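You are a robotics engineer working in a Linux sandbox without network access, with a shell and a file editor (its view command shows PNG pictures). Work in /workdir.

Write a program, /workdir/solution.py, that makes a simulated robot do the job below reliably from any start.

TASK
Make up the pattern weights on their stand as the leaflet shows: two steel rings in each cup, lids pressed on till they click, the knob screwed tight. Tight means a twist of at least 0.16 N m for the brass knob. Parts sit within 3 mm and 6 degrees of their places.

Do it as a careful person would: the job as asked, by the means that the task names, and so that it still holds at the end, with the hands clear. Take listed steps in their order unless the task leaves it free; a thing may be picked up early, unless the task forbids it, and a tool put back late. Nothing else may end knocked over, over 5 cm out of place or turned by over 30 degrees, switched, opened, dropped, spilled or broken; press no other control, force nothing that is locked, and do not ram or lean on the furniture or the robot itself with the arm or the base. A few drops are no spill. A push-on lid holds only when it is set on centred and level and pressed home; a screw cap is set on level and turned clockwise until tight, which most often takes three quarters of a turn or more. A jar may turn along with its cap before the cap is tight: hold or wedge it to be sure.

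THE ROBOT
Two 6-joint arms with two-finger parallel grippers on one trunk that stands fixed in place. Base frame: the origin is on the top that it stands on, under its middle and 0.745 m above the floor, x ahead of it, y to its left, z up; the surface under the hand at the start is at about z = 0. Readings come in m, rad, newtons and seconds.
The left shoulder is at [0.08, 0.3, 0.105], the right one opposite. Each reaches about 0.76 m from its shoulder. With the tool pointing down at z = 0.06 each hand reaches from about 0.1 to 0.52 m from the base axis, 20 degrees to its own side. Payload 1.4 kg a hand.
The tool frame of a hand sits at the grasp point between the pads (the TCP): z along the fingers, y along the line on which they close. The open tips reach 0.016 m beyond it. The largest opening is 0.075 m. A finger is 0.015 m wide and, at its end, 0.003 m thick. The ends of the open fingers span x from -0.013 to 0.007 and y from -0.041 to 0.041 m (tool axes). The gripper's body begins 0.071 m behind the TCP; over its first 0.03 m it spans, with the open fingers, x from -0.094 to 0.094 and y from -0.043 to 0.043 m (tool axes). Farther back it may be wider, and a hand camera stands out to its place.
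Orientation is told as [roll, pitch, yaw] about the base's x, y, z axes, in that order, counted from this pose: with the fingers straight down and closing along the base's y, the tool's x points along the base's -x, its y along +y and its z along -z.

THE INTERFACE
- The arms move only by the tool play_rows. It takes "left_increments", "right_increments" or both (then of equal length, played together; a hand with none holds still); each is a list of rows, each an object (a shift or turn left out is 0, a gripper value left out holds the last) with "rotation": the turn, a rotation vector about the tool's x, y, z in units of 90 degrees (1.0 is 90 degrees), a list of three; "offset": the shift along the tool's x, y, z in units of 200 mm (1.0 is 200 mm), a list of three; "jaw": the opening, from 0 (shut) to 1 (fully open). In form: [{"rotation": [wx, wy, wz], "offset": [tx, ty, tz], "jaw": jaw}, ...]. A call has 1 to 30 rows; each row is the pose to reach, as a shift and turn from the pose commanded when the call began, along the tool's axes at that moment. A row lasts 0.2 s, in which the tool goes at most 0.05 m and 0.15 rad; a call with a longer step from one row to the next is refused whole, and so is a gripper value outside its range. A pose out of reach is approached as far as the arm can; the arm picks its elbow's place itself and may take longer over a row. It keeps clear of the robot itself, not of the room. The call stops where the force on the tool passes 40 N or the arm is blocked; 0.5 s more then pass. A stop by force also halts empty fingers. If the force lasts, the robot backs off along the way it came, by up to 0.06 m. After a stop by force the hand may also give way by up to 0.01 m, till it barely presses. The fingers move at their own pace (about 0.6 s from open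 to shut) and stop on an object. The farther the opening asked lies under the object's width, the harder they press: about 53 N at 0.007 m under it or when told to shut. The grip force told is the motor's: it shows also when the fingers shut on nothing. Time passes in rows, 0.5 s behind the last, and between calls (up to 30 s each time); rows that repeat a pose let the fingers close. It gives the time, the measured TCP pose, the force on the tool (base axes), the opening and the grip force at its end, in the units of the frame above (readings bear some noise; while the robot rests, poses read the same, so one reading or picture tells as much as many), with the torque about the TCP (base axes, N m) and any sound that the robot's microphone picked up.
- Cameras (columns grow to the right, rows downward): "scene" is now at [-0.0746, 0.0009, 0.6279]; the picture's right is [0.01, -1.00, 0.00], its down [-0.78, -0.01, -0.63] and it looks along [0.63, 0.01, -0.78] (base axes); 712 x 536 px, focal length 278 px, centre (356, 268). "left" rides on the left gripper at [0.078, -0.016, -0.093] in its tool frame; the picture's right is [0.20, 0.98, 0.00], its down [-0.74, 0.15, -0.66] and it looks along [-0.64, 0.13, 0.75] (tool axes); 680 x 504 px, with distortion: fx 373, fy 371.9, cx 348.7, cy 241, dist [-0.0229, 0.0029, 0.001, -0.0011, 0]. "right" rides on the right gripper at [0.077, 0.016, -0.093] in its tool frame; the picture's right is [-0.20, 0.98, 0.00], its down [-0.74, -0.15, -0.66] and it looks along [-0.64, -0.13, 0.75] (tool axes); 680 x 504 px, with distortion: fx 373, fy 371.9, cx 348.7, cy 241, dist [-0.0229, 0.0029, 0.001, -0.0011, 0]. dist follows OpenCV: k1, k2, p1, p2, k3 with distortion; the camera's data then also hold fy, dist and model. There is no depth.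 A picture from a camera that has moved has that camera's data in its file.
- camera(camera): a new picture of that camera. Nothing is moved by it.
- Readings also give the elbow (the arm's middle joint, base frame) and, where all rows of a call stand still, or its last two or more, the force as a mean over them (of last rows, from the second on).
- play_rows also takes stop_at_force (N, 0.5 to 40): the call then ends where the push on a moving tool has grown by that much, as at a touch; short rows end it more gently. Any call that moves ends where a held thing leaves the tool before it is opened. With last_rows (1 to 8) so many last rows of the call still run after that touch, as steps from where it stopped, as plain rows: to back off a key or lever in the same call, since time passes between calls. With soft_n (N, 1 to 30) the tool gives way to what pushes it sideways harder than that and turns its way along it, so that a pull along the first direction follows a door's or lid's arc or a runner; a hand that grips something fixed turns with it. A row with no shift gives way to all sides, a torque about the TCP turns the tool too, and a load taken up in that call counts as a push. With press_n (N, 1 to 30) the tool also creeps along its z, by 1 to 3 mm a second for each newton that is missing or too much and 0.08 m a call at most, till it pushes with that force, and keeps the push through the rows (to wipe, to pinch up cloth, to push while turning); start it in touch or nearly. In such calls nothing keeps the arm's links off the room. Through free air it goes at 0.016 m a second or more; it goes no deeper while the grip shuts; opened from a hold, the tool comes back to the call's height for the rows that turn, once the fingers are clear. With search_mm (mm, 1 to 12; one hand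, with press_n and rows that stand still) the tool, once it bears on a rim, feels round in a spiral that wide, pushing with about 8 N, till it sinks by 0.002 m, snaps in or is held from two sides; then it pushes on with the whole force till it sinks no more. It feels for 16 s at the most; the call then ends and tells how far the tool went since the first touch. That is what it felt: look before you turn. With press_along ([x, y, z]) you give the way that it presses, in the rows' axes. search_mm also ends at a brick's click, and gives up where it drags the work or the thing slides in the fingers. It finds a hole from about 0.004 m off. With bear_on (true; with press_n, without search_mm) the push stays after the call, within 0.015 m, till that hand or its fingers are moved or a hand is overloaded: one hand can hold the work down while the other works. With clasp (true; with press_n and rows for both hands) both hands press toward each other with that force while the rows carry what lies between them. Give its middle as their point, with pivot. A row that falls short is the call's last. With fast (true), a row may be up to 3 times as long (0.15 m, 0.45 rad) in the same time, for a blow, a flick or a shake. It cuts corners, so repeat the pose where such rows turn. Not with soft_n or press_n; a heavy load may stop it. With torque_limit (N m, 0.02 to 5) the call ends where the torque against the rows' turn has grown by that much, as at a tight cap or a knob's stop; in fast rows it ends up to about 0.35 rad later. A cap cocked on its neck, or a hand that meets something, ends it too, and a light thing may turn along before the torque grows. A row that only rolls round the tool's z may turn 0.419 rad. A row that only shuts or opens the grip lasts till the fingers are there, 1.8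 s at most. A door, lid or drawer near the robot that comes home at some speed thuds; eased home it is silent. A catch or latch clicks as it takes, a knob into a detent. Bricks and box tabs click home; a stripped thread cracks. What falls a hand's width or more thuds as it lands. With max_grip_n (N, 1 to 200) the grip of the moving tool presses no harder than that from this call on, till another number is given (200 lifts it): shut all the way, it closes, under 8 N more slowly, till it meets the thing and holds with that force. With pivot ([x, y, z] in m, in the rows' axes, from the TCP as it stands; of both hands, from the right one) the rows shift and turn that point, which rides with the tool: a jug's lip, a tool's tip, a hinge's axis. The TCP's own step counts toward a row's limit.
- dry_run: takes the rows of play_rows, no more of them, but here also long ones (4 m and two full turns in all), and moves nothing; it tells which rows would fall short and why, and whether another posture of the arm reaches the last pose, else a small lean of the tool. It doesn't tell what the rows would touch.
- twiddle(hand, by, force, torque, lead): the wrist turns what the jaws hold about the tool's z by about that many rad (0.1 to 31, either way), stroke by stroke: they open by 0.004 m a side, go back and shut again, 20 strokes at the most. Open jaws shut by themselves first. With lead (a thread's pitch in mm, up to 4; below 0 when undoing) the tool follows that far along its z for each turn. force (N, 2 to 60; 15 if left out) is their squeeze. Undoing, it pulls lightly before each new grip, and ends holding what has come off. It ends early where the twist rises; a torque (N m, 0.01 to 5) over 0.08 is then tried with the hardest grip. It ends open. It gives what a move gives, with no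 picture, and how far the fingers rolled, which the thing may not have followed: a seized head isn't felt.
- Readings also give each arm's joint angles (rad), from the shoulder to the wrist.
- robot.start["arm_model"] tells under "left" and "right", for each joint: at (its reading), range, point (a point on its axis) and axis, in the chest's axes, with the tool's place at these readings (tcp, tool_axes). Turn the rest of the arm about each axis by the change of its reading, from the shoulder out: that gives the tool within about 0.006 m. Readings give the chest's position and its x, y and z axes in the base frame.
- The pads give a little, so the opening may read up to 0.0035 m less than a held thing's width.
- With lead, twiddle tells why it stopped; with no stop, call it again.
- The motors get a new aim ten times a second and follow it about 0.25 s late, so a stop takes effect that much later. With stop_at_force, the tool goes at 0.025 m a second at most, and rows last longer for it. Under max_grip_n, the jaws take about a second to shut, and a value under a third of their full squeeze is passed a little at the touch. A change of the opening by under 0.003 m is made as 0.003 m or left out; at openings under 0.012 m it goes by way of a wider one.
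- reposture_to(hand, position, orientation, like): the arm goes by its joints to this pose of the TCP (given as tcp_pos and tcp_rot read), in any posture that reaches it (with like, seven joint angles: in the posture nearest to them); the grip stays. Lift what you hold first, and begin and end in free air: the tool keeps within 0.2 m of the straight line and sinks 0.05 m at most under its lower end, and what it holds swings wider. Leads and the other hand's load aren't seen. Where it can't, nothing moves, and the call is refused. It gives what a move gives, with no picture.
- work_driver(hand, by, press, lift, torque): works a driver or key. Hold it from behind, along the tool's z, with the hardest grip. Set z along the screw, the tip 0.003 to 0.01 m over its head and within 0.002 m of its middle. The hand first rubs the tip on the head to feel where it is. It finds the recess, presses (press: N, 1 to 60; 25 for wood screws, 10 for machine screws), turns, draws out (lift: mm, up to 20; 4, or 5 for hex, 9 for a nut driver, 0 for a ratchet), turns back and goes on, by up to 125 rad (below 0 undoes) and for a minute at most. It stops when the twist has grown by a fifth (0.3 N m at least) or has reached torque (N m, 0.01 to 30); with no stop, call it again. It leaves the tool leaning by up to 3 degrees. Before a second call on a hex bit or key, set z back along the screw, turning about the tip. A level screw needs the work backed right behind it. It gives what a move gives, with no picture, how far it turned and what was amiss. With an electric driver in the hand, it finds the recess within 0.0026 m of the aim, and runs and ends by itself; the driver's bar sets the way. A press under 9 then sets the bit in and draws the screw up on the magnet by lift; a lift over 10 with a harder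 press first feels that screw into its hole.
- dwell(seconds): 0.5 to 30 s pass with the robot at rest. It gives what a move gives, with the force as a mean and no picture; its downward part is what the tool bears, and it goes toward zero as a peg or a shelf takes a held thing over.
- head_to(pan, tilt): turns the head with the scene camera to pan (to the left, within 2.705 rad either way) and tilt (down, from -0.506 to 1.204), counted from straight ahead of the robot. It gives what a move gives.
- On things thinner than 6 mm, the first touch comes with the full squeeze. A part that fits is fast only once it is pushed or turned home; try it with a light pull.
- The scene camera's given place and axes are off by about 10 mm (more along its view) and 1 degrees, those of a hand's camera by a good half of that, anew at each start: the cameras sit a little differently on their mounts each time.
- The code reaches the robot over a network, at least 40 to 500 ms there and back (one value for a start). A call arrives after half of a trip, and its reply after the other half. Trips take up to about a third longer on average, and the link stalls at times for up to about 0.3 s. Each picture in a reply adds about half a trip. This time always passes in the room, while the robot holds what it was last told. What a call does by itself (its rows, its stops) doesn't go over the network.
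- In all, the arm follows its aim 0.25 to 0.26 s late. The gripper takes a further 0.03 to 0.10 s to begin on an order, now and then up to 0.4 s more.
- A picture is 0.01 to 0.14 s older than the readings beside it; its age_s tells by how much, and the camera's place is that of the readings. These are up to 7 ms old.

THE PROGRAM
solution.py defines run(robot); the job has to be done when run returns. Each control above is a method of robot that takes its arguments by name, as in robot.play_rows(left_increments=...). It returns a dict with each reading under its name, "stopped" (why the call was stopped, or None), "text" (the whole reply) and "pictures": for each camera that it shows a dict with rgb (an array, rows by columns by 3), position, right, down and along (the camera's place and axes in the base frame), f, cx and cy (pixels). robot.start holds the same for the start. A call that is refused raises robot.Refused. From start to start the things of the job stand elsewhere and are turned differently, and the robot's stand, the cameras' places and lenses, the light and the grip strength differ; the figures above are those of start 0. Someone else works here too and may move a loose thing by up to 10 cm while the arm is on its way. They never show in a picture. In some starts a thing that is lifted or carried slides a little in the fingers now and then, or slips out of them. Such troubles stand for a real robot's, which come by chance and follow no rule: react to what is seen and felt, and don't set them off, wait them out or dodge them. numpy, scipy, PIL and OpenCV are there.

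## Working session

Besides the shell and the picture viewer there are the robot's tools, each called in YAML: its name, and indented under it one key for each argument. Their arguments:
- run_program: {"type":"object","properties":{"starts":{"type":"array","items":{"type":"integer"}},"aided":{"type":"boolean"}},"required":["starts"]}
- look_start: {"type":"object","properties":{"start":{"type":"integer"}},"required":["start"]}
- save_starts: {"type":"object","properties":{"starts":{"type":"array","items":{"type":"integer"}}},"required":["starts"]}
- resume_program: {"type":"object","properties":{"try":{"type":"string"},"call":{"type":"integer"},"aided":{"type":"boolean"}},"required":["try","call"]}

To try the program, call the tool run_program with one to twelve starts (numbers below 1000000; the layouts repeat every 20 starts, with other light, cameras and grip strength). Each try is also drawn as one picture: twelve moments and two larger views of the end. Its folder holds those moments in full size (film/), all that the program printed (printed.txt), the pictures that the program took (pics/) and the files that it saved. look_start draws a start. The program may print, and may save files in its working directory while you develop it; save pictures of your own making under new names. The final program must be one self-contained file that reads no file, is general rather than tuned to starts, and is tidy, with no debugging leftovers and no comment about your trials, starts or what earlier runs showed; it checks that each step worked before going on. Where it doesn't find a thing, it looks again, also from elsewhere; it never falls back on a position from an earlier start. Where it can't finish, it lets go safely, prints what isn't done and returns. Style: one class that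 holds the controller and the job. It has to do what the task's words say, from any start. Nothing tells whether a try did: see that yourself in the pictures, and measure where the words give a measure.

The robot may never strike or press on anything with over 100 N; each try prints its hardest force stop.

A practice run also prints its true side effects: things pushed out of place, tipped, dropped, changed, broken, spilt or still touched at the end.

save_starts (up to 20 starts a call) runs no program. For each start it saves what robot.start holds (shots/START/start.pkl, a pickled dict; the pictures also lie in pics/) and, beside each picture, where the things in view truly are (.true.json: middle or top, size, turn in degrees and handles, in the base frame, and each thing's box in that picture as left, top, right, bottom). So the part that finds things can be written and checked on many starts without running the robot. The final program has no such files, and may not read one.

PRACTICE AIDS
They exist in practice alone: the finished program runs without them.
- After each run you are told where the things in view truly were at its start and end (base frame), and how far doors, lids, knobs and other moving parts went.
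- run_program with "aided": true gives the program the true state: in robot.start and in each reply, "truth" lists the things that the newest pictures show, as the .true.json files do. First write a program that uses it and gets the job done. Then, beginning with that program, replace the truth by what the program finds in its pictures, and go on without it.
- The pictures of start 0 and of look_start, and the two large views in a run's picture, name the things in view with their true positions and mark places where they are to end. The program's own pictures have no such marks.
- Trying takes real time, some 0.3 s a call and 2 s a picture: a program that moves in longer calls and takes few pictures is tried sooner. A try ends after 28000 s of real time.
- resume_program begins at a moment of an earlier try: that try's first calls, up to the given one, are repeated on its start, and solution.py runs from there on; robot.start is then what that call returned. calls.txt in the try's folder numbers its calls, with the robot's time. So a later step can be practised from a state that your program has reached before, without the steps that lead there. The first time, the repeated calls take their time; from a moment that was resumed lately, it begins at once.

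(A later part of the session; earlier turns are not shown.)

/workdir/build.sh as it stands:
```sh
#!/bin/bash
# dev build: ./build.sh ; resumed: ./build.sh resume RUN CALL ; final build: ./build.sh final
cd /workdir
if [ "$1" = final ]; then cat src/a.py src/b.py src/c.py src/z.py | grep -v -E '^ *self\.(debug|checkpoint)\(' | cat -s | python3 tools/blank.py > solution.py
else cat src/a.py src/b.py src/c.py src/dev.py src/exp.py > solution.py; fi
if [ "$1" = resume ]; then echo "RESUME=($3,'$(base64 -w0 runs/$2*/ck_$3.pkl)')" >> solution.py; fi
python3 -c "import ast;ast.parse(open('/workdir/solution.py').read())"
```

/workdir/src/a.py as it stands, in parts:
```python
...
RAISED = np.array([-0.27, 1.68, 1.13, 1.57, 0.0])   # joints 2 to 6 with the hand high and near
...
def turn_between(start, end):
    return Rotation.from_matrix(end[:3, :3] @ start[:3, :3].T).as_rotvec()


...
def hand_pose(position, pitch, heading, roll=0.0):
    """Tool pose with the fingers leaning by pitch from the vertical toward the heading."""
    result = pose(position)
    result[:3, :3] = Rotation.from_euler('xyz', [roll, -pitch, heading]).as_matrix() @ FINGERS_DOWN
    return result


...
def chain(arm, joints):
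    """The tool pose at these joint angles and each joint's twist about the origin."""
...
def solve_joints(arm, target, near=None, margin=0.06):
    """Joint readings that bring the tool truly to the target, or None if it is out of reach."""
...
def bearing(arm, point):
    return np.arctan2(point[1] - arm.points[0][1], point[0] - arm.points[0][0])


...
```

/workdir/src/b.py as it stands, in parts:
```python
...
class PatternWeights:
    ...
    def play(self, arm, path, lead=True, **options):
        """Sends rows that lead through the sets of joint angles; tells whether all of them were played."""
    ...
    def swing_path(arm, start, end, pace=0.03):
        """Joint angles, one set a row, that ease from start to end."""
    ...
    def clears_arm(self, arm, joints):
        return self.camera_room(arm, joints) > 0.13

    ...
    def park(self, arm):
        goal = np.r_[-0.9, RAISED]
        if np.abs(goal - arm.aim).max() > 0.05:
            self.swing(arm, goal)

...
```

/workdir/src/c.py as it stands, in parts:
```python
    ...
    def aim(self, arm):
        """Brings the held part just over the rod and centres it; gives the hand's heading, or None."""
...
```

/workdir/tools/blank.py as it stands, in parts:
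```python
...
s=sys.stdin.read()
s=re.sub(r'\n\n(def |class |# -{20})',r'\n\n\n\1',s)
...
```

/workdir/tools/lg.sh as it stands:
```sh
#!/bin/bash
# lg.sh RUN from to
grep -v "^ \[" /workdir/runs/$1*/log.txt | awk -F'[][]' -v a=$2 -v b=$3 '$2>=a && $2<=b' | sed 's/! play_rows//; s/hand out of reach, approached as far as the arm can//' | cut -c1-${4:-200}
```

run_program:
  starts: [100,101,102,103,104,105,106,107,108,109]
  aided: false

```text
start 100: the program ran to its end; ended at 1701 s after 623 calls; force stops 0; side effects: none; picture: runs/053_start100/film.png
truly, at the start (base frame, m): weight stand middle [0.395, 0.078, 0.083], turned -102.0 degrees; weight cup middle [0.3, 0.301, 0.018], turned -101.0 degrees; steel ring middle [0.324, -0.131, 0.009], turned -91.0 degrees; steel ring middle [0.419, -0.133, 0.009], turned -91.0 degrees; weight cup middle [0.333, 0.482, 0.018], turned -101.0 degrees; steel ring middle [0.323, -0.203, 0.009], turned -91.0 degrees; steel ring middle [0.418, -0.205, 0.009], turned -91.0 degrees; weight cup middle [0.316, 0.391, 0.018], turned -101.0 degrees; steel ring middle [0.322, -0.275, 0.009], turned -91.0 degrees; steel ring middle [0.417, -0.277, 0.009], turned -91.0 degrees; ring pincushion middle [0.415, -0.346, 0.018], turned -91.0 degrees; weight lid middle [0.415, 0.373, 0.012], turned -101.0 degrees; weight lid middle [0.398, 0.282, 0.012], turned -101.0 degrees; weight lid middle [0.431, 0.463, 0.012], turned -101.0 degrees; brass knob middle [0.32, -0.344, 0.015], turned -91.0 degrees; ring tray middle [0.372, -0.237, 0.007], turned -91.0 degrees
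truly, at the end (base frame, m): weight stand middle [0.395, 0.078, 0.083], turned -102.0 degrees; weight cup middle [0.396, 0.078, 0.037], turned -163.0 degrees; weight cup middle [0.395, 0.078, 0.072], turned -162.0 degrees; weight cup middle [0.395, 0.078, 0.106], turned -162.0 degrees; ring pincushion middle [0.395, 0.078, 0.14], turned -33.0 degrees; weight lid middle [0.396, 0.078, 0.052], turned -163.0 degrees; weight lid middle [0.395, 0.078, 0.086], turned -102.0 degrees; weight lid middle [0.395, 0.078, 0.121], turned -162.0 degrees; brass knob middle [0.395, 0.078, 0.165], turned -31.0 degrees; cup tray middle [0.365, 0.382, 0.007], turned -101.0 degrees; ring tray middle [0.372, -0.237, 0.007], turned -91.0 degrees

start 101: the program ran to its end; ended at 1454 s after 566 calls; force stops 0; side effects: none; picture: runs/053_start101/film.png
truly, at the start (base frame, m): weight stand middle [0.356, -0.032, 0.083], turned -82.0 degrees; weight cup middle [0.345, 0.164, 0.018], turned -77.0 degrees; steel ring middle [0.325, -0.211, 0.009], turned -85.0 degrees; steel ring middle [0.42, -0.204, 0.009], turned -85.0 degrees; weight cup middle [0.304, 0.344, 0.018], turned -77.0 degrees; steel ring middle [0.331, -0.283, 0.009], turned -85.0 degrees; steel ring middle [0.426, -0.275, 0.009], turned -85.0 degrees; weight cup middle [0.324, 0.254, 0.018], turned -77.0 degrees; steel ring middle [0.337, -0.355, 0.009], turned -85.0 degrees; steel ring middle [0.431, -0.347, 0.009], turned -85.0 degrees; ring pincushion middle [0.437, -0.416, 0.018], turned -85.0 degrees; weight lid middle [0.422, 0.276, 0.012], turned -77.0 degrees; weight lid middle [0.442, 0.187, 0.012], turned -77.0 degrees; weight lid middle [0.401, 0.366, 0.012], turned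 -77.0 degrees; brass knob middle [0.342, -0.423, 0.015], turned -85.0 degrees; cup tray middle [0.373, 0.265, 0.007], turned -77.0 degrees
truly, at the end (base frame, m): weight stand middle [0.356, -0.032, 0.083], turned -82.0 degrees; weight cup middle [0.356, -0.032, 0.037], turned -82.0 degrees; weight cup middle [0.356, -0.032, 0.072], turned -81.0 degrees; weight cup middle [0.355, -0.032, 0.106], turned -143.0 degrees; ring pincushion middle [0.356, -0.032, 0.14], turned -26.0 degrees; weight lid middle [0.356, -0.032, 0.052], turned -142.0 degrees; weight lid middle [0.356, -0.032, 0.086], turned -141.0 degrees; weight lid middle [0.355, -0.032, 0.121], turned -143.0 degrees; brass knob middle [0.356, -0.032, 0.165], turned -19.0 degrees; ring tray middle [0.384, -0.312, 0.007], turned -85.0 degrees; cup tray middle [0.373, 0.265, 0.007], turned -77.0 degrees

start 102: the program ran to its end; ended at 1701 s after 621 calls; force stops 0; side effects: none; picture: runs/053_start102/film.png
truly, at the start (base frame, m): weight stand middle [0.324, 0.078, 0.083], turned -85.0 degrees; weight cup middle [0.236, 0.266, 0.018], turned -91.0 degrees; steel ring middle [0.295, -0.104, 0.009], turned -103.0 degrees; steel ring middle [0.388, -0.125, 0.009], turned -103.0 degrees; steel ring middle [0.279, -0.174, 0.009], turned -103.0 degrees; steel ring middle [0.372, -0.195, 0.009], turned -103.0 degrees; weight cup middle [0.238, 0.358, 0.018], turned -91.0 degrees; steel ring middle [0.263, -0.244, 0.009], turned -103.0 degrees; steel ring middle [0.356, -0.265, 0.009], turned -103.0 degrees; ring pincushion middle [0.34, -0.333, 0.018], turned -103.0 degrees; weight lid middle [0.338, 0.356, 0.012], turned -91.0 degrees; weight lid middle [0.336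, 0.264, 0.012], turned -91.0 degrees; weight lid middle [0.34, 0.448, 0.012], turned -91.0 degrees; brass knob middle [0.248, -0.312, 0.015], turned -103.0 degrees; ring tray middle [0.32, -0.217, 0.007], turned -103.0 degrees; cup tray middle [0.288, 0.357, 0.007], turned -91.0 degrees
truly, at the end (base frame, m): weight stand middle [0.324, 0.078, 0.083], turned -85.0 degrees; weight cup middle [0.324, 0.078, 0.037], turned -86.0 degrees; weight cup middle [0.324, 0.078, 0.072], turned -145.0 degrees; weight cup middle [0.323, 0.077, 0.106], turned 155.0 degrees; ring pincushion middle [0.323, 0.077, 0.14], turned -48.0 degrees; weight lid middle [0.324, 0.078, 0.052], turned 154.0 degrees; weight lid middle [0.324, 0.078, 0.086], turned -145.0 degrees; weight lid middle [0.323, 0.077, 0.121], turned 156.0 degrees; brass knob middle [0.324, 0.078, 0.165], turned -12.0 degrees; cup tray middle [0.288, 0.357, 0.007], turned -91.0 degrees; ring tray middle [0.321, -0.217, 0.007], turned -103.0 degrees

start 103: the program ran to its end; ended at 1644 s after 568 calls; force stops 0; side effects: none; picture: runs/053_start103/film.png
truly, at the start (base frame, m): weight stand middle [0.288, -0.018, 0.083], turned -95.0 degrees; weight cup middle [0.26, 0.169, 0.018], turned -91.0 degrees; steel ring middle [0.263, -0.229, 0.009], turned -86.0 degrees; steel ring middle [0.357, -0.222, 0.009], turned -86.0 degrees; weight cup middle [0.264, 0.353, 0.018], turned -91.0 degrees; steel ring middle [0.268, -0.301, 0.009], turned -86.0 degrees; steel ring middle [0.363, -0.293, 0.009], turned -86.0 degrees; weight cup middle [0.262, 0.261, 0.018], turned -91.0 degrees; steel ring middle [0.274, -0.372, 0.009], turned -86.0 degrees; steel ring middle [0.368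, -0.365, 0.009], turned -86.0 degrees; ring pincushion middle [0.374, -0.434, 0.018], turned -86.0 degrees; weight lid middle [0.362, 0.258, 0.012], turned -91.0 degrees; weight lid middle [0.36, 0.166, 0.012], turned -91.0 degrees; weight lid middle [0.364, 0.35, 0.012], turned -91.0 degrees; ring tray middle [0.32, -0.33, 0.007], turned -86.0 degrees; cup tray middle [0.312, 0.26, 0.007], turned -91.0 degrees
truly, at the end (base frame, m): weight stand middle [0.288, -0.018, 0.083], turned -95.0 degrees; weight cup middle [0.288, -0.018, 0.037], turned -155.0 degrees; weight cup middle [0.288, -0.018, 0.072], turned 145.0 degrees; weight cup middle [0.287, -0.018, 0.106], turned -95.0 degrees; ring pincushion middle [0.287, -0.019, 0.14], turned -11.0 degrees; weight lid middle [0.288, -0.018, 0.052], turned -155.0 degrees; weight lid middle [0.288, -0.018, 0.086], turned -154.0 degrees; weight lid middle [0.287, -0.018, 0.121], turned -155.0 degrees; brass knob middle [0.288, -0.018, 0.165], turned -1.0 degrees; ring tray middle [0.321, -0.33, 0.007], turned -86.0 degrees; cup tray middle [0.312, 0.26, 0.007], turned -91.0 degrees

start 104: the program ran to its end; ended at 1549 s after 588 calls; force stops 0; side effects: none; picture: runs/053_start104/film.png
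truly, at the start (base frame, m): weight stand middle [0.359, 0.072, 0.083], turned -91.0 degrees; weight cup middle [0.279, 0.299, 0.018], turned -105.0 degrees; steel ring middle [0.29, -0.105, 0.009], turned -88.0 degrees; steel ring middle [0.385, -0.102, 0.009], turned -88.0 degrees; weight cup middle [0.326, 0.477, 0.018], turned -105.0 degrees; steel ring middle [0.293, -0.177, 0.009], turned -88.0 degrees; steel ring middle [0.388, -0.174, 0.009], turned -88.0 degrees; weight cup middle [0.302, 0.388, 0.018], turned -105.0 degrees; steel ring middle [0.295, -0.249, 0.009], turned -88.0 degrees; steel ring middle [0.39, -0.246, 0.009], turned -88.0 degrees; ring pincushion middle [0.393, -0.315, 0.018], turned -88.0 degrees; weight lid middle [0.399, 0.363, 0.012], turned -105.0 degrees; weight lid middle [0.376, 0.274, 0.012], turned -105.0 degrees; weight lid middle [0.423, 0.452, 0.012], turned -105.0 degrees; brass knob middle [0.298, -0.318, 0.015], turned -88.0 degrees; cup tray middle [0.351, 0.375, 0.007], turned -105.0 degrees
truly, at the end (base frame, m): weight stand middle [0.359, 0.072, 0.083], turned -91.0 degrees; weight cup middle [0.359, 0.072, 0.037], turned 150.0 degrees; weight cup middle [0.359, 0.072, 0.072], turned 150.0 degrees; weight cup middle [0.359, 0.072, 0.106], turned 149.0 degrees; ring pincushion middle [0.359, 0.072, 0.14], turned -31.0 degrees; weight lid middle [0.359, 0.072, 0.052], turned 149.0 degrees; weight lid middle [0.359, 0.072, 0.086], turned -151.0 degrees; weight lid middle [0.359, 0.072, 0.121], turned 149.0 degrees; brass knob middle [0.359, 0.072, 0.165], turned -14.0 degrees; cup tray middle [0.351, 0.375, 0.007], turned -105.0 degrees; ring tray middle [0.344, -0.208, 0.007], turned -88.0 degrees

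start 105: the program ran to its end; ended at 1603 s after 599 calls; force stops 0; side effects: none; picture: runs/053_start105/film.png
truly, at the start (base frame, m): weight stand middle [0.387, 0.086, 0.083], turned -78.0 degrees; weight cup middle [0.294, 0.295, 0.018], turned -82.0 degrees; steel ring middle [0.282, -0.138, 0.009], turned -80.0 degrees; steel ring middle [0.375, -0.121, 0.009], turned -80.0 degrees; steel ring middle [0.295, -0.209, 0.009], turned -80.0 degrees; steel ring middle [0.388, -0.191, 0.009], turned -80.0 degrees; weight cup middle [0.282, 0.386, 0.018], turned -82.0 degrees; steel ring middle [0.308, -0.279, 0.009], turned -80.0 degrees; steel ring middle [0.401, -0.262, 0.009], turned -80.0 degrees; ring pincushion middle [0.414, -0.33, 0.018], turned -80.0 degrees; weight lid middle [0.381, 0.4, 0.012], turned -82.0 degrees; weight lid middle [0.393, 0.308, 0.012], turned -82.0 degrees; weight lid middle [0.368, 0.491, 0.012], turned -82.0 degrees; brass knob middle [0.32, -0.347, 0.015], turned -80.0 degrees; ring tray middle [0.35, -0.232, 0.007], turned -80.0 degrees; cup tray middle [0.331, 0.393, 0.007], turned -82.0 degrees
truly, at the end (base frame, m): weight stand middle [0.387, 0.086, 0.083], turned -78.0 degrees; weight cup middle [0.387, 0.086, 0.037], turned -78.0 degrees; weight cup middle [0.387, 0.086, 0.072], turned 162.0 degrees; weight cup middle [0.386, 0.086, 0.106], turned 162.0 degrees; ring pincushion middle [0.386, 0.085, 0.14], turned -26.0 degrees; weight lid middle [0.387, 0.086, 0.052], turned -138.0 degrees; weight lid middle [0.387, 0.086, 0.086], turned -138.0 degrees; weight lid middle [0.386, 0.086, 0.121], turned -138.0 degrees; brass knob middle [0.387, 0.086, 0.165], turned -22.0 degrees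; cup tray middle [0.331, 0.393, 0.007], turned -82.0 degrees; ring tray middle [0.35, -0.232, 0.007], turned -80.0 degrees

start 106: the program ran to its end; ended at 806 s after 278 calls; force stops 0; side effects: none; picture: runs/053_start106/film.png
truly, at the start (base frame, m): weight stand middle [0.248, -0.024, 0.083], turned -94.0 degrees; weight cup middle [0.198, 0.165, 0.018], turned -94.0 degrees; steel ring middle [0.234, -0.193, 0.009], turned -99.0 degrees; steel ring middle [0.328, -0.209, 0.009], turned -99.0 degrees; weight cup middle [0.212, 0.349, 0.018], turned -94.0 degrees; steel ring middle [0.223, -0.264, 0.009], turned -99.0 degrees; steel ring middle [0.317, -0.28, 0.009], turned -99.0 degrees; weight cup middle [0.205, 0.257, 0.018], turned -94.0 degrees; steel ring middle [0.211, -0.335, 0.009], turned -99.0 degrees; steel ring middle [0.305, -0.351, 0.009], turned -99.0 degrees; ring pincushion middle [0.294, -0.419, 0.018], turned -99.0 degrees; weight lid middle [0.305, 0.249, 0.012], turned -94.0 degrees; weight lid middle [0.298, 0.158, 0.012], turned -94.0 degrees; weight lid middle [0.312, 0.341, 0.012], turned -94.0 degrees; ring tray middle [0.267, -0.305, 0.007], turned -99.0 degrees; cup tray middle [0.255, 0.253, 0.007], turned -94.0 degrees
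truly, at the end (base frame, m): weight stand middle [0.198, -0.031, 0.083], turned -90.0 degrees; weight cup middle [0.199, -0.031, 0.037], turned -150.0 degrees; steel ring middle [0.234, -0.193, 0.009], turned -99.0 degrees; weight cup middle [0.212, 0.349, 0.018], turned -94.0 degrees; steel ring middle [0.223, -0.264, 0.009], turned -99.0 degrees; weight cup middle [0.205, 0.257, 0.018], turned -94.0 degrees; steel ring middle [0.211, -0.335, 0.009], turned -99.0 degrees; steel ring middle [0.305, -0.351, 0.009], turned -99.0 degrees; ring pincushion middle [0.294, -0.419, 0.018], turned -99.0 degrees; weight lid middle [0.199, -0.031, 0.053], turned -150.0 degrees; weight lid middle [0.298, 0.158, 0.012], turned -94.0 degrees; weight lid middle [0.312, 0.341, 0.012], turned -94.0 degrees; brass knob middle [0.2, -0.404, 0.015], turned -99.0 degrees; ring tray middle [0.267, -0.305, 0.007], turned -99.0 degrees; cup tray middle [0.255, 0.253, 0.007], turned -94.0 degrees
Not done: white lid, wooden cup, ring, ring, wooden lid, purple cup, ring, ring, purple lid, pincushion, knob (the white lid did not click home).

start 107: the program ran to its end; ended at 1681 s after 570 calls; force stops 0; side effects: none; picture: runs/053_start107/film.png
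truly, at the start (base frame, m): weight stand middle [0.36, -0.006, 0.083], turned -84.0 degrees; weight cup middle [0.289, 0.191, 0.018], turned -93.0 degrees; steel ring middle [0.3, -0.196, 0.009], turned -89.0 degrees; steel ring middle [0.395, -0.194, 0.009], turned -89.0 degrees; weight cup middle [0.299, 0.375, 0.018], turned -93.0 degrees; steel ring middle [0.301, -0.268, 0.009], turned -89.0 degrees; steel ring middle [0.396, -0.266, 0.009], turned -89.0 degrees; weight cup middle [0.294, 0.283, 0.018], turned -93.0 degrees; steel ring middle [0.303, -0.34, 0.009], turned -89.0 degrees; steel ring middle [0.398, -0.338, 0.009], turned -89.0 degrees; ring pincushion middle [0.399, -0.407, 0.018], turned -89.0 degrees; weight lid middle [0.394, 0.277, 0.012], turned -93.0 degrees; weight lid middle [0.389, 0.185, 0.012], turned -93.0 degrees; weight lid middle [0.399, 0.369, 0.012], turned -93.0 degrees; brass knob middle [0.304, -0.409, 0.015], turned -89.0 degrees; cup tray middle [0.344, 0.28, 0.007], turned -93.0 degrees
truly, at the end (base frame, m): weight stand middle [0.299, 0.009, 0.083], turned -84.0 degrees; weight cup middle [0.299, 0.01, 0.037], turned -142.0 degrees; weight cup middle [0.299, 0.01, 0.072], turned 156.0 degrees; weight cup middle [0.299, 0.01, 0.106], turned -83.0 degrees; ring pincushion middle [0.298, 0.009, 0.14], turned -20.0 degrees; weight lid middle [0.299, 0.01, 0.052], turned -142.0 degrees; weight lid middle [0.299, 0.01, 0.086], turned -144.0 degrees; weight lid middle [0.299, 0.01, 0.121], turned -144.0 degrees; brass knob middle [0.299, 0.009, 0.165], turned -13.0 degrees; cup tray middle [0.344, 0.28, 0.007], turned -93.0 degrees; ring tray middle [0.353, -0.298, 0.007], turned -89.0 degrees

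start 108: the program ran to its end; ended at 1620 s after 574 calls; force stops 0; side effects: none; picture: runs/053_start108/film.png
truly, at the start (base frame, m): weight stand middle [0.388, 0.019, 0.083], turned -105.0 degrees; weight cup middle [0.343, 0.237, 0.018], turned -79.0 degrees; steel ring middle [0.298, -0.173, 0.009], turned -92.0 degrees; steel ring middle [0.393, -0.176, 0.009], turned -92.0 degrees; weight cup middle [0.307, 0.417, 0.018], turned -79.0 degrees; steel ring middle [0.295, -0.244, 0.009], turned -92.0 degrees; steel ring middle [0.39, -0.248, 0.009], turned -92.0 degrees; weight cup middle [0.325, 0.327, 0.018], turned -79.0 degrees; steel ring middle [0.292, -0.316, 0.009], turned -92.0 degrees; steel ring middle [0.387, -0.32, 0.009], turned -92.0 degrees; ring pincushion middle [0.385, -0.389, 0.018], turned -92.0 degrees; weight lid middle [0.423, 0.347, 0.012], turned -79.0 degrees; weight lid middle [0.441, 0.256, 0.012], turned -79.0 degrees; weight lid middle [0.405, 0.437, 0.012], turned -79.0 degrees; brass knob middle [0.29, -0.385, 0.015], turned -92.0 degrees; cup tray middle [0.374, 0.337, 0.007], turned -79.0 degrees
truly, at the end (base frame, m): weight stand middle [0.388, 0.019, 0.083], turned -105.0 degrees; weight cup middle [0.388, 0.019, 0.037], turned -105.0 degrees; weight cup middle [0.388, 0.019, 0.072], turned -105.0 degrees; weight cup middle [0.388, 0.019, 0.106], turned -107.0 degrees; ring pincushion middle [0.388, 0.019, 0.14], turned -31.0 degrees; weight lid middle [0.388, 0.019, 0.052], turned -105.0 degrees; weight lid middle [0.388, 0.019, 0.086], turned -105.0 degrees; weight lid middle [0.388, 0.019, 0.121], turned -108.0 degrees; brass knob middle [0.388, 0.019, 0.165], turned -19.0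 degrees; cup tray middle [0.374, 0.337, 0.007], turned -79.0 degrees; ring tray middle [0.344, -0.279, 0.007], turned -92.0 degrees

start 109: the program ran to its end; ended at 1596 s after 589 calls; force stops 0; side effects: none; picture: runs/053_start109/film.png
truly, at the start (base frame, m): weight stand middle [0.34, -0.034, 0.083], turned -97.0 degrees; weight cup middle [0.272, 0.156, 0.018], turned -75.0 degrees; steel ring middle [0.264, -0.208, 0.009], turned -102.0 degrees; steel ring middle [0.357, -0.228, 0.009], turned -102.0 degrees; weight cup middle [0.224, 0.334, 0.018], turned -75.0 degrees; steel ring middle [0.25, -0.279, 0.009], turned -102.0 degrees; steel ring middle [0.343, -0.298, 0.009], turned -102.0 degrees; weight cup middle [0.248, 0.245, 0.018], turned -75.0 degrees; steel ring middle [0.235, -0.349, 0.009], turned -102.0 degrees; steel ring middle [0.328, -0.369, 0.009], turned -102.0 degrees; ring pincushion middle [0.314, -0.436, 0.018], turned -102.0 degrees; weight lid middle [0.345, 0.271, 0.012], turned -75.0 degrees; weight lid middle [0.369, 0.182, 0.012], turned -75.0 degrees; weight lid middle [0.321, 0.36, 0.012], turned -75.0 degrees; cup tray middle [0.296, 0.258, 0.007], turned -75.0 degrees; ring tray middle [0.292, -0.321, 0.007], turned -102.0 degrees
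truly, at the end (base frame, m): weight stand middle [0.34, -0.034, 0.083], turned -98.0 degrees; weight cup middle [0.339, -0.035, 0.037], turned -157.0 degrees; weight cup middle [0.34, -0.034, 0.072], turned 143.0 degrees; weight cup middle [0.34, -0.034, 0.106], turned -159.0 degrees; ring pincushion middle [0.34, -0.035, 0.14], turned -31.0 degrees; weight lid middle [0.339, -0.035, 0.052], turned -158.0 degrees; weight lid middle [0.34, -0.034, 0.086], turned -157.0 degrees; weight lid middle [0.34, -0.034, 0.121], turned -159.0 degrees; brass knob middle [0.34, -0.034, 0.165], turned 6.0 degrees; ring tray middle [0.293, -0.321, 0.007], turned -102.0 degrees; cup tray middle [0.296, 0.258, 0.007], turned -75.0 degrees
```

View /workdir/runs/053_start106/film.png

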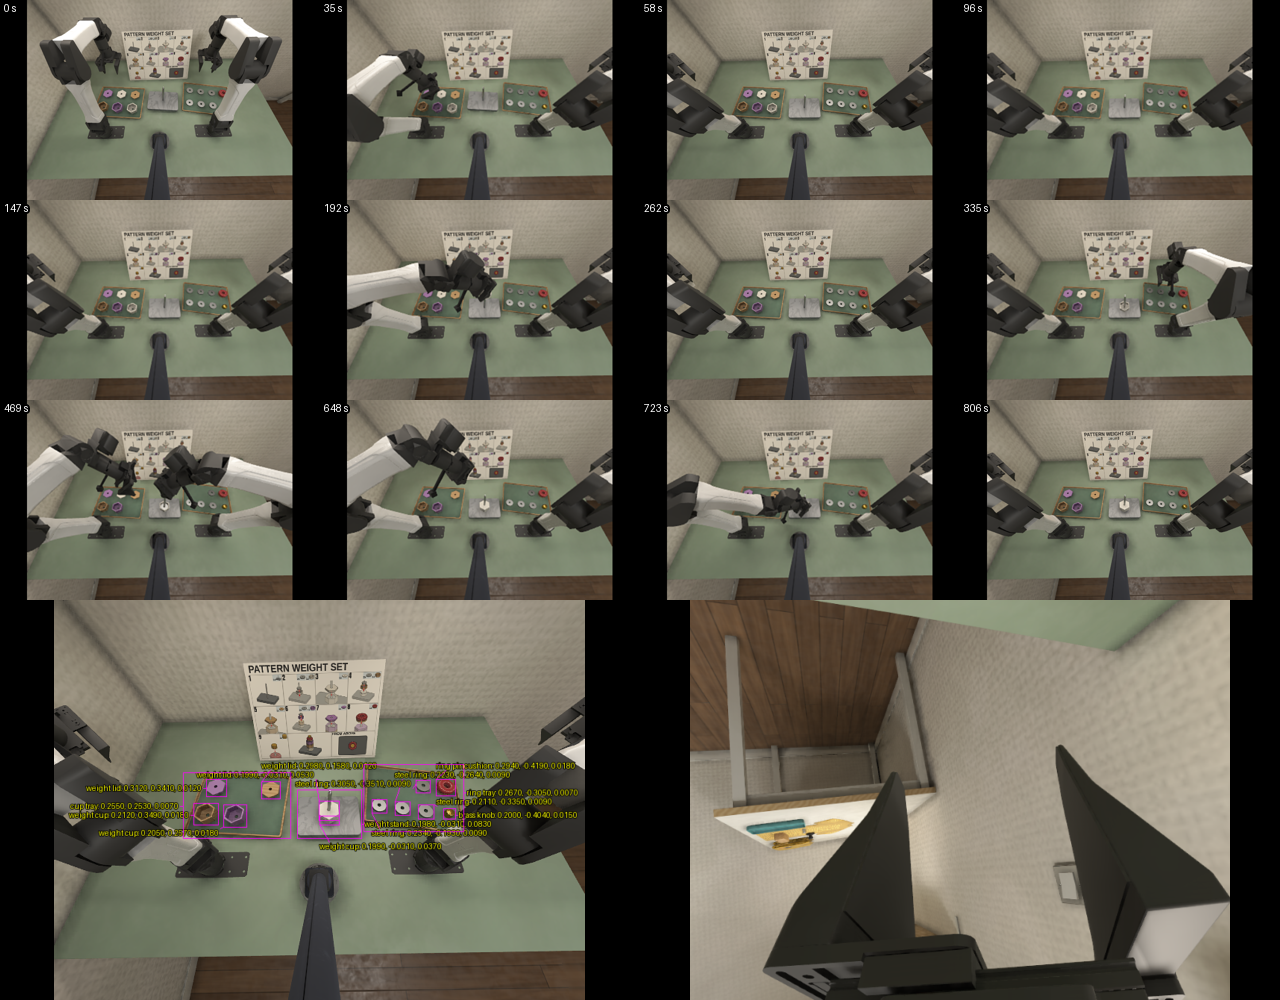

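```bash
cd /workdir; ls runs/053_start106 runs/053_start106/film; cat runs/053_start106/printed.txt; sed -n '150,280p' runs/053_start106/calls.txt | cut -c1-160
```

```text
runs/053_start106:
calls.txt
film
film.png
pics
printed.txt
solution.py

runs/053_start106/film:
00_0s.png
01_35s.png
02_58s.png
03_96s.png
04_147s.png
05_192s.png
06_262s.png
07_335s.png
08_469s.png
09_648s.png
10_723s.png
11_806s.png
Not done: white lid, wooden cup, ring, ring, wooden lid, purple cup, ring, ring, purple lid, pincushion, knob (the white lid did not click home).
150 425.9 s camera
151 430.1 s play_rows
152 431.4 s play_rows
153 431.5 s camera
154 433.5 s play_rows
155 438.2 s play_rows
156 442.9 s play_rows
157 443.1 s camera
158 445.1 s play_rows
159 446.8 s play_rows
160 448.7 s play_rows
161 453.7 s play_rows
162 455.2 s play_rows
163 461.7 s play_rows
164 463.2 s play_rows
165 468.1 s play_rows
166 468.3 s camera
167 468.8 s camera
168 471.0 s play_rows
169 472.4 s play_rows
170 477.9 s play_rows
171 481.6 s play_rows
172 483.2 s play_rows
173 484.5 s play_rows
174 486.4 s play_rows
175 492.9 s play_rows
176 495.2 s play_rows
177 496.8 s play_rows
178 496.9 s camera
179 503.6 s play_rows
180 505.1 s play_rows
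181 508.8 s play_rows
182 510.1 s play_rows
183 510.3 s camera
184 512.3 s play_rows
185 517.0 s play_rows
186 521.7 s play_rows
187 526.5 s play_rows
188 526.6 s camera
189 531.7 s play_rows
190 533.4 s play_rows
191 535.2 s play_rows
192 537.0 s play_rows
193 542.6 s play_rows
194 548.2 s play_rows
195 548.3 s camera
196 548.8 s camera
197 554.1 s play_rows
198 555.9 s play_rows
199 557.3 s play_rows
200 562.8 s play_rows
201 566.6 s play_rows
202 568.3 s play_rows
203 569.6 s play_rows
204 571.5 s play_rows
205 574.8 s play_rows
206 575.0 s camera
207 581.5 s play_rows
208 582.5 s play_rows
209 583.9 s play_rows
210 585.2 s play_rows
211 592.0 s play_rows
212 596.6 s play_rows
213 598.1 s play_rows
214 603.8 s play_rows
215 605.4 s play_rows
216 609.6 s play_rows
217 614.3 s play_rows
218 615.6 s play_rows
219 617.1 s play_rows
220 619.0 s play_rows
221 624.6 s play_rows
222 630.2 s play_rows
223 630.3 s camera
224 636.8 s play_rows
225 638.3 s play_rows
226 639.1 s play_rows
227 640.5 s play_rows
228 641.8 s play_rows
229 648.5 s play_rows
230 653.4 s play_rows
231 654.9 s play_rows
232 660.6 s play_rows
233 662.1 s play_rows
234 666.2 s play_rows
235 670.9 s play_rows
236 672.2 s play_rows
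237 673.6 s play_rows
238 675.5 s play_rows
239 681.2 s play_rows
240 686.7 s play_rows
241 688.2 s play_rows
242 688.4 s camera
243 694.9 s play_rows
244 696.0 s play_rows
245 697.4 s play_rows
246 698.6 s play_rows
247 705.4 s play_rows
248 710.3 s play_rows
249 711.8 s play_rows
250 717.5 s play_rows
251 719.0 s play_rows
252 723.3 s play_rows
253 728.0 s play_rows
254 732.7 s play_rows
255 733.9 s play_rows
256 735.5 s play_rows
257 737.4 s play_rows
258 743.2 s play_rows
259 744.6 s play_rows
260 750.2 s play_rows
261 751.7 s play_rows
262 751.9 s camera
263 758.3 s play_rows
264 759.4 s play_rows
265 760.7 s play_rows
266 762.0 s play_rows
267 768.7 s play_rows
268 773.6 s play_rows
269 775.2 s play_rows
270 781.0 s play_rows
271 782.5 s play_rows
272 786.5 s play_rows
273 791.2 s play_rows
274 796.0 s play_rows
275 797.2 s play_rows
276 798.7 s play_rows
277 800.6 s play_rows
278 806.3 s play_rows
```

```bash
cd /workdir; ./build.sh; cat src/exp.py
```

```text
def experiment(j):
    if RESUME and not hasattr(j,'done'): j.done=STEPS[:-1]
    j.do_job()
```

run_program:
  starts: [106]
  aided: true

```text
start 106: the program ran to its end; ended at 698 s after 246 calls; force stops 0; side effects: none; picture: runs/054_start106/film.png
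truly, at the start (base frame, m): weight stand middle [0.248, -0.024, 0.083], turned -94.0 degrees; weight cup middle [0.198, 0.165, 0.018], turned -94.0 degrees; steel ring middle [0.234, -0.193, 0.009], turned -99.0 degrees; steel ring middle [0.328, -0.209, 0.009], turned -99.0 degrees; weight cup middle [0.212, 0.349, 0.018], turned -94.0 degrees; steel ring middle [0.223, -0.264, 0.009], turned -99.0 degrees; steel ring middle [0.317, -0.28, 0.009], turned -99.0 degrees; weight cup middle [0.205, 0.257, 0.018], turned -94.0 degrees; steel ring middle [0.211, -0.335, 0.009], turned -99.0 degrees; steel ring middle [0.305, -0.351, 0.009], turned -99.0 degrees; ring pincushion middle [0.294, -0.419, 0.018], turned -99.0 degrees; weight lid middle [0.305, 0.249, 0.012], turned -94.0 degrees; weight lid middle [0.298, 0.158, 0.012], turned -94.0 degrees; weight lid middle [0.312, 0.341, 0.012], turned -94.0 degrees; ring tray middle [0.267, -0.305, 0.007], turned -99.0 degrees; cup tray middle [0.255, 0.253, 0.007], turned -94.0 degrees
truly, at the end (base frame, m): weight stand middle [0.186, -0.028, 0.083], turned -89.0 degrees; weight cup middle [0.186, -0.028, 0.037], turned -149.0 degrees; steel ring middle [0.234, -0.193, 0.009], turned -99.0 degrees; weight cup middle [0.212, 0.349, 0.018], turned -94.0 degrees; steel ring middle [0.223, -0.264, 0.009], turned -99.0 degrees; weight cup middle [0.205, 0.257, 0.018], turned -94.0 degrees; steel ring middle [0.211, -0.335, 0.009], turned -99.0 degrees; steel ring middle [0.305, -0.351, 0.009], turned -99.0 degrees; ring pincushion middle [0.294, -0.419, 0.018], turned -99.0 degrees; weight lid middle [0.186, -0.028, 0.053], turned -149.0 degrees; weight lid middle [0.298, 0.158, 0.012], turned -94.0 degrees;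 weight lid middle [0.312, 0.341, 0.012], turned -94.0 degrees; brass knob middle [0.2, -0.404, 0.015], turned -99.0 degrees; ring tray middle [0.267, -0.305, 0.007], turned -99.0 degrees; cup tray middle [0.255, 0.253, 0.007], turned -94.0 degrees
Not done: white lid, wooden cup, ring, ring, wooden lid, purple cup, ring, ring, purple lid, pincushion, knob (the white lid did not click home).
```

```bash
cd /workdir && tools/lg.sh 054_start106 150 250 260 | head -90; ls runs/054_start106/ck*
```

```text
[150]   hover white lid q 1.00 [-0.5 -0.2  1.1] blend [ 0.2 -0.2  0.1]
[154]   settle 3 [-0.9  0.1 -0. ]
[155]   hover white lid q 0.95 [0.5 0.3 1.4] blend [1.  0.3 0.9]
[155]   placed [305.4 251.8   7.1] minus true [0.4 2.8]
[156]   grip lag (fwd,left,up) [-0.8  0.5 -1.3] tip z 10.8 [-0.5, -0.5, 0.4]
[162]   settle 2 [ 1.4  0.8 -2.3]
[164]   view left q 0.83/200 0.83/145 d [-1.8  0.8  8.1] stand [1.  0.3 1.9] tilt 0.5
[164]   view right q 0.00/0 0.00/0 d [   0.    0. -165.] stand [-187.9   27.9    0. ] tilt 0.0
[164]   aim [-1.6  0.7  8.1] bias [ 2.5 -0.3  1.9] in_hand [ 6.9 -0.7 19.3] true [('stand', 186, -28, 83, -89.0, 0)] [('lid', 186, -29, 179, -148.0, 1)]
[167]   settle 3 [-0.9  1.3  0.8]
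[168]   lower True lag [-0.2 -0.9 -0.6] tip z 159.7 [-0.2, -2.0, 1.2]
[169]   lower True lag [ 0.1 -0.5 12. ] tip z 159.5 [-1.1, 1.2, 5.8]
[169]    wiggle -9.886554206865878
[170]    MOUNT FAILED -1.024480755368872 0.0547 [('stand', 186, -28, 83, -89.0, 0), ('ring', 187, -28, 32, -40.0, 0), ('cup', 187, -27, 37, -149.0, 0), ('ring', 187, -27, 40, -52.0, 0), ('lid', 188, -31, 161, -148.0, 1)]
[173]   settle 1 [ 0.8 -0.3 -0.9]
[175]   view left q 0.76/199 0.82/141 d [-0.7  2.1 11. ] stand [1.  0.1 1.8] tilt 0.2
[175]   view right q 0.00/0 0.00/0 d [   0.    0. -165.] stand [-187.9   27.9    0. ] tilt 0.0
[175]   aim [ 0.3  0.7 10.4] bias [1.4 1.3 2.6] in_hand [ 6.9 -0.8 19.2] true [('stand', 186, -28, 83, -89.0, 0)] [('lid', 187, -27, 182, -148.0, 1)]
[176]   lower True lag [ 0.3 -0.8 -1.4] tip z 159.6 [-0.7, -1.0, 0.8]
[177]   lower True lag [ 0.1 -0.3  9.3] tip z 157.5 [-0.9, 0.2, 3.6]
[177]    wiggle -12.55295676140361
[179]   lower True lag [-0.8  0.1 -0.6] tip z 85.3 [0.0, 0.6, 1.1]
[184]   inspect q 0.95/107 [0.7 1.  1.8] yaw -0.1 tilt 0.8 [('stand', 186, -28, 83, -89.0, 0)] [('cup', 187, -27, 37, -149.0, 0), ('ring', 187, -27, 40, -52.0, 0), ('lid', 187, -27, 53, -149.0, 0)]
[184]   press left 0.92 -0.4488734348162562
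[185]    {} None ["left : row 18 (row 18: the arm would meet the robot's body; short by 0.013 m and 0.105 rad)"]
[185]   ~play left 28 from [115.8 -14.4 163.6 123.8 148.7  -0.4] to [172.1 -17.6 221.9  74.2 237.5 117.4] off [  1.4  -6.3 -32.   22.6 -48.5 -71.5]
[187]    {} None ["left : row 4 (row 4: the arm would meet the robot's body; short by 0.007 m and 0.0 rad)"]
[187]   ~play left 6 from [179.1 -22.3 176.6 110.5 191.8  51.3] to [202.7 -19.5 166.4 128.5 201.9  75. ] off [-8.9 -0.4  5.  -7.7 -3.1 -8. ]
[189]    square left 1.0 -58.814276586471046
[194]   settle 2 [ 0.2 -0.6  0. ]
[200]   inspect q 0.94/109 [0.6 1.  2.2] yaw 0.3 tilt 0.4 [('stand', 186, -28, 83, -89.0, 0)] [('cup', 186, -28, 37, -149.0, 0), ('ring', 186, -27, 40, -52.0, 0), ('lid', 186, -28, 53, -149.0, 0)]
[200]   press left 0.92 -0.4488734348162562
[201]    {} None ["left : row 18 (row 18: the arm would meet the robot's body; short by 0.01 m and 0.087 rad)"]
[201]   ~play left 28 from [115.8 -14.4 163.6 123.8 148.7  -0.4] to [172.1 -17.6 221.9  74.2 237.5 117.4] off [  0.6  -5.5 -31.8  22.9 -48.3 -70.2]
[203]    {} None ["left : row 4 (row 4: the arm would meet the robot's body; short by 0.006 m and 0.0 rad)"]
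[203]   ~play left 6 from [178.3 -21.6 177.  110.8 191.8  52.5] to [201.7 -19.1 167.  128.9 201.6  76.3] off [-8.8 -1.4  7.  -9.6 -3.  -8.9]
[205]    square left 1.0 -58.814276586471046
[209]   settle 1 [-0.6  0.8 -1.5]
[215]   inspect q 0.97/110 [0.1 0.4 2. ] yaw 0.5 tilt 0.6 [('stand', 186, -28, 83, -89.0, 0)] [('cup', 186, -28, 37, -149.0, 0), ('ring', 186, -28, 40, -52.0, 0), ('lid', 186, -28, 53, -148.0, 0)]
[215]   press left 0.92 -0.4488734348162562
[216]    {} None ["left : row 17 (row 17: the arm would meet the robot's body; short by 0.005 m and 0.035 rad)"]
[216]   ~play left 28 from [115.8 -14.4 163.6 123.8 148.7  -0.4] to [172.1 -17.6 221.9  74.2 237.5 117.4] off [  0.5  -5.3 -32.7  23.1 -50.  -73.1]
[218]    {} None ["left : row 4 (row 4: the arm would meet the robot's body; short by 0.005 m and 0.0 rad)", 'the left forearm leant on something, up to 4 N']
[218]   ~play left 6 from [178.2 -21.4 176.  110.9 190.2  49.5] to [201.6 -19.  166.2 128.4 200.1  72.9] off [-7.4 -1.4  4.6 -6.4 -2.5 -7.1]
[220]    square left 1.0 -58.814276586471046
[226]   settle 3 [-0.3  0.2 -2.5]
[232]   inspect q 0.96/107 [0.2 0.9 2.5] yaw 0.5 tilt 0.4 [('stand', 186, -28, 83, -89.0, 0)] [('cup', 186, -28, 37, -149.0, 0), ('ring', 186, -28, 40, -52.0, 0), ('lid', 186, -28, 53, -148.0, 0)]
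[232]   press left 0.92 -0.4488734348162562
[233]    {} None ["left : row 18 (row 18: the arm would meet the robot's body; short by 0.013 m and 0.105 rad)"]
[233]   ~play left 28 from [115.8 -14.4 163.6 123.8 148.7  -0.4] to [172.1 -17.6 221.9  74.2 237.5 117.4] off [  0.9  -5.5 -32.4  23.4 -48.6 -70.3]
[235]    {} None ["left : row 4 (row 4: the arm would meet the robot's body; short by 0.006 m and 0.0 rad)"]
[235]   ~play left 6 from [178.6 -21.5 176.3 111.3 191.5  52.4] to [202.  -18.9 166.3 129.2 201.3  76.1] off [-8.2 -1.1  4.7 -6.7 -2.5 -7.8]
[237]    square left 1.0 -58.814276586471046
[241]   settle 1 [-0.6 -0.4 -1.1]
[246]    Traceback (most recent call last):
[246] end 697.8 418.5627601146698
runs/054_start106/ck_108.pkl
runs/054_start106/ck_145.pkl
runs/054_start106/ck_53.pkl
runs/054_start106/ck_78.pkl
```

```bash
cd /workdir && grep -l "robot's body" runs/0[45]*/log.txt | head -20; grep -h "would meet" runs/05*/log.txt | sed 's/row [0-9]*//g; s/short by.*//; s/^\[[0-9]*\]//' | sort | uniq -c; grep -h -o "the [a-z]* [a-z ]* leant on[^']*" runs/0[45]*/log.txt | sort | uniq -c | head
cat > src/exp.py <<'E'
def experiment(j):
    rng=np.random.default_rng(int(abs(j.reply['left_tcp_pos'][0])*1e5));out=[]
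    for arm in j.arms.values():
        j.play(arm, j.swing_path(arm, arm.aim, np.r_[arm.aim[0], RAISED]));j.park(arm)
    for arm in j.arms.values():
        j.play(arm, j.swing_path(arm, arm.aim, np.r_[0.6, RAISED]))
        n=0
        while n<150:
            p=np.array([rng.uniform(.06,.2),rng.uniform(-.12,.12),rng.uniform(.04,.33)])
            T=hand_pose(p,rng.uniform(0.0,1.1),bearing(arm,p)+rng.uniform(-1.,1.))
            g=solve_joints(arm,T)
            if g is None or not j.clears_arm(arm,g): continue
            n+=1
            a=arm.aim;mid=np.r_[0.9,g[1:]]
            path=list(np.linspace(a,mid,7)[1:])+list(np.linspace(mid,g,25)[1:])
            rows=[{'offset':(s[:3,3]/.2).tolist(),'rotation':(turn_between(np.eye(4),s)/(np.pi/2)).tolist()} for s in [np.linalg.inv(arm.command)@chain(arm,q)[0] for q in path]]
            try: r=j.robot.dry_run(**{arm.side+'_increments':rows})
            except j.robot.Refused as e: out.append((arm.side,path,'REFUSED '+str(e)));continue
            out.append((arm.side,path,r['text']))
        j.park(arm)
    pickle.dump((out,j.arms),open('dry.pkl','wb'))
E
./build.sh
```

```text
runs/040_start6/log.txt
runs/044_start6/log.txt
runs/051_start46/log.txt
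runs/054_start106/log.txt
      9    ! play_rows {} None ["left hand out of reach, approached as far as the arm can:  (: the arm would meet the robot's body; 
      3    ! play_rows {} None ["right hand out of reach, approached as far as the arm can:  (: the arm would meet the robot's body; 
      1 the left forearm leant on something, up to 4 N
```

run_program:
  starts: [106,1]
  aided: true

```text
start 106: the program ran to its end; ended at 99 s after 312 calls; force stops 0; side effects: none; picture: runs/055_start106/film.png
truly, at the start (base frame, m): weight stand middle [0.248, -0.024, 0.083], turned -94.0 degrees; weight cup middle [0.198, 0.165, 0.018], turned -94.0 degrees; steel ring middle [0.234, -0.193, 0.009], turned -99.0 degrees; steel ring middle [0.328, -0.209, 0.009], turned -99.0 degrees; weight cup middle [0.212, 0.349, 0.018], turned -94.0 degrees; steel ring middle [0.223, -0.264, 0.009], turned -99.0 degrees; steel ring middle [0.317, -0.28, 0.009], turned -99.0 degrees; weight cup middle [0.205, 0.257, 0.018], turned -94.0 degrees; steel ring middle [0.211, -0.335, 0.009], turned -99.0 degrees; steel ring middle [0.305, -0.351, 0.009], turned -99.0 degrees; ring pincushion middle [0.294, -0.419, 0.018], turned -99.0 degrees; weight lid middle [0.305, 0.249, 0.012], turned -94.0 degrees; weight lid middle [0.298, 0.158, 0.012], turned -94.0 degrees; weight lid middle [0.312, 0.341, 0.012], turned -94.0 degrees; ring tray middle [0.267, -0.305, 0.007], turned -99.0 degrees; cup tray middle [0.255, 0.253, 0.007], turned -94.0 degrees
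truly, at the end (base frame, m): weight stand middle [0.248, -0.024, 0.083], turned -94.0 degrees; weight cup middle [0.198, 0.165, 0.018], turned -94.0 degrees; steel ring middle [0.234, -0.193, 0.009], turned -99.0 degrees; steel ring middle [0.328, -0.209, 0.009], turned -99.0 degrees; weight cup middle [0.212, 0.349, 0.018], turned -94.0 degrees; steel ring middle [0.223, -0.264, 0.009], turned -99.0 degrees; steel ring middle [0.317, -0.28, 0.009], turned -99.0 degrees; weight cup middle [0.205, 0.257, 0.018], turned -94.0 degrees; steel ring middle [0.211, -0.335, 0.009], turned -99.0 degrees; steel ring middle [0.305, -0.351, 0.009], turned -99.0 degrees; ring pincushion middle [0.294, -0.419, 0.018], turned -99.0 degrees; weight lid middle [0.305, 0.249, 0.012], turned -94.0 degrees; weight lid middle [0.298, 0.158, 0.012], turned -94.0 degrees; weight lid middle [0.312, 0.341, 0.012], turned -94.0 degrees; brass knob middle [0.2, -0.404, 0.015], turned -99.0 degrees; ring tray middle [0.267, -0.305, 0.007], turned -99.0 degrees

start 1: the program ran to its end; ended at 60 s after 312 calls; force stops 0; side effects: none; picture: runs/055_start1/film.png
truly, at the start (base frame, m): weight stand middle [0.356, -0.032, 0.083], turned -82.0 degrees; weight cup middle [0.345, 0.164, 0.018], turned -77.0 degrees; steel ring middle [0.325, -0.211, 0.009], turned -85.0 degrees; steel ring middle [0.42, -0.204, 0.009], turned -85.0 degrees; weight cup middle [0.304, 0.344, 0.018], turned -77.0 degrees; steel ring middle [0.331, -0.283, 0.009], turned -85.0 degrees; steel ring middle [0.426, -0.275, 0.009], turned -85.0 degrees; weight cup middle [0.324, 0.254, 0.018], turned -77.0 degrees; steel ring middle [0.337, -0.355, 0.009], turned -85.0 degrees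; steel ring middle [0.431, -0.347, 0.009], turned -85.0 degrees; ring pincushion middle [0.437, -0.416, 0.018], turned -85.0 degrees; weight lid middle [0.422, 0.276, 0.012], turned -77.0 degrees; weight lid middle [0.442, 0.187, 0.012], turned -77.0 degrees; weight lid middle [0.401, 0.366, 0.012], turned -77.0 degrees; brass knob middle [0.342, -0.423, 0.015], turned -85.0 degrees; cup tray middle [0.373, 0.265, 0.007], turned -77.0 degrees
truly, at the end (base frame, m): weight stand middle [0.356, -0.032, 0.083], turned -82.0 degrees; weight cup middle [0.345, 0.164, 0.018], turned -77.0 degrees; steel ring middle [0.325, -0.211, 0.009], turned -85.0 degrees; steel ring middle [0.42, -0.204, 0.009], turned -85.0 degrees; weight cup middle [0.304, 0.344, 0.018], turned -77.0 degrees; steel ring middle [0.331, -0.283, 0.009], turned -85.0 degrees; steel ring middle [0.426, -0.275, 0.009], turned -85.0 degrees; weight cup middle [0.324, 0.254, 0.018], turned -77.0 degrees; steel ring middle [0.337, -0.355, 0.009], turned -85.0 degrees; steel ring middle [0.431, -0.347, 0.009], turned -85.0 degrees; ring pincushion middle [0.437, -0.416, 0.018], turned -85.0 degrees; weight lid middle [0.422, 0.276, 0.012], turned -77.0 degrees; weight lid middle [0.442, 0.187, 0.012], turned -77.0 degrees; weight lid middle [0.401, 0.366, 0.012], turned -77.0 degrees; brass knob middle [0.342, -0.423, 0.015], turned -85.0 degrees; ring tray middle [0.384, -0.312, 0.007], turned -85.0 degrees
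```

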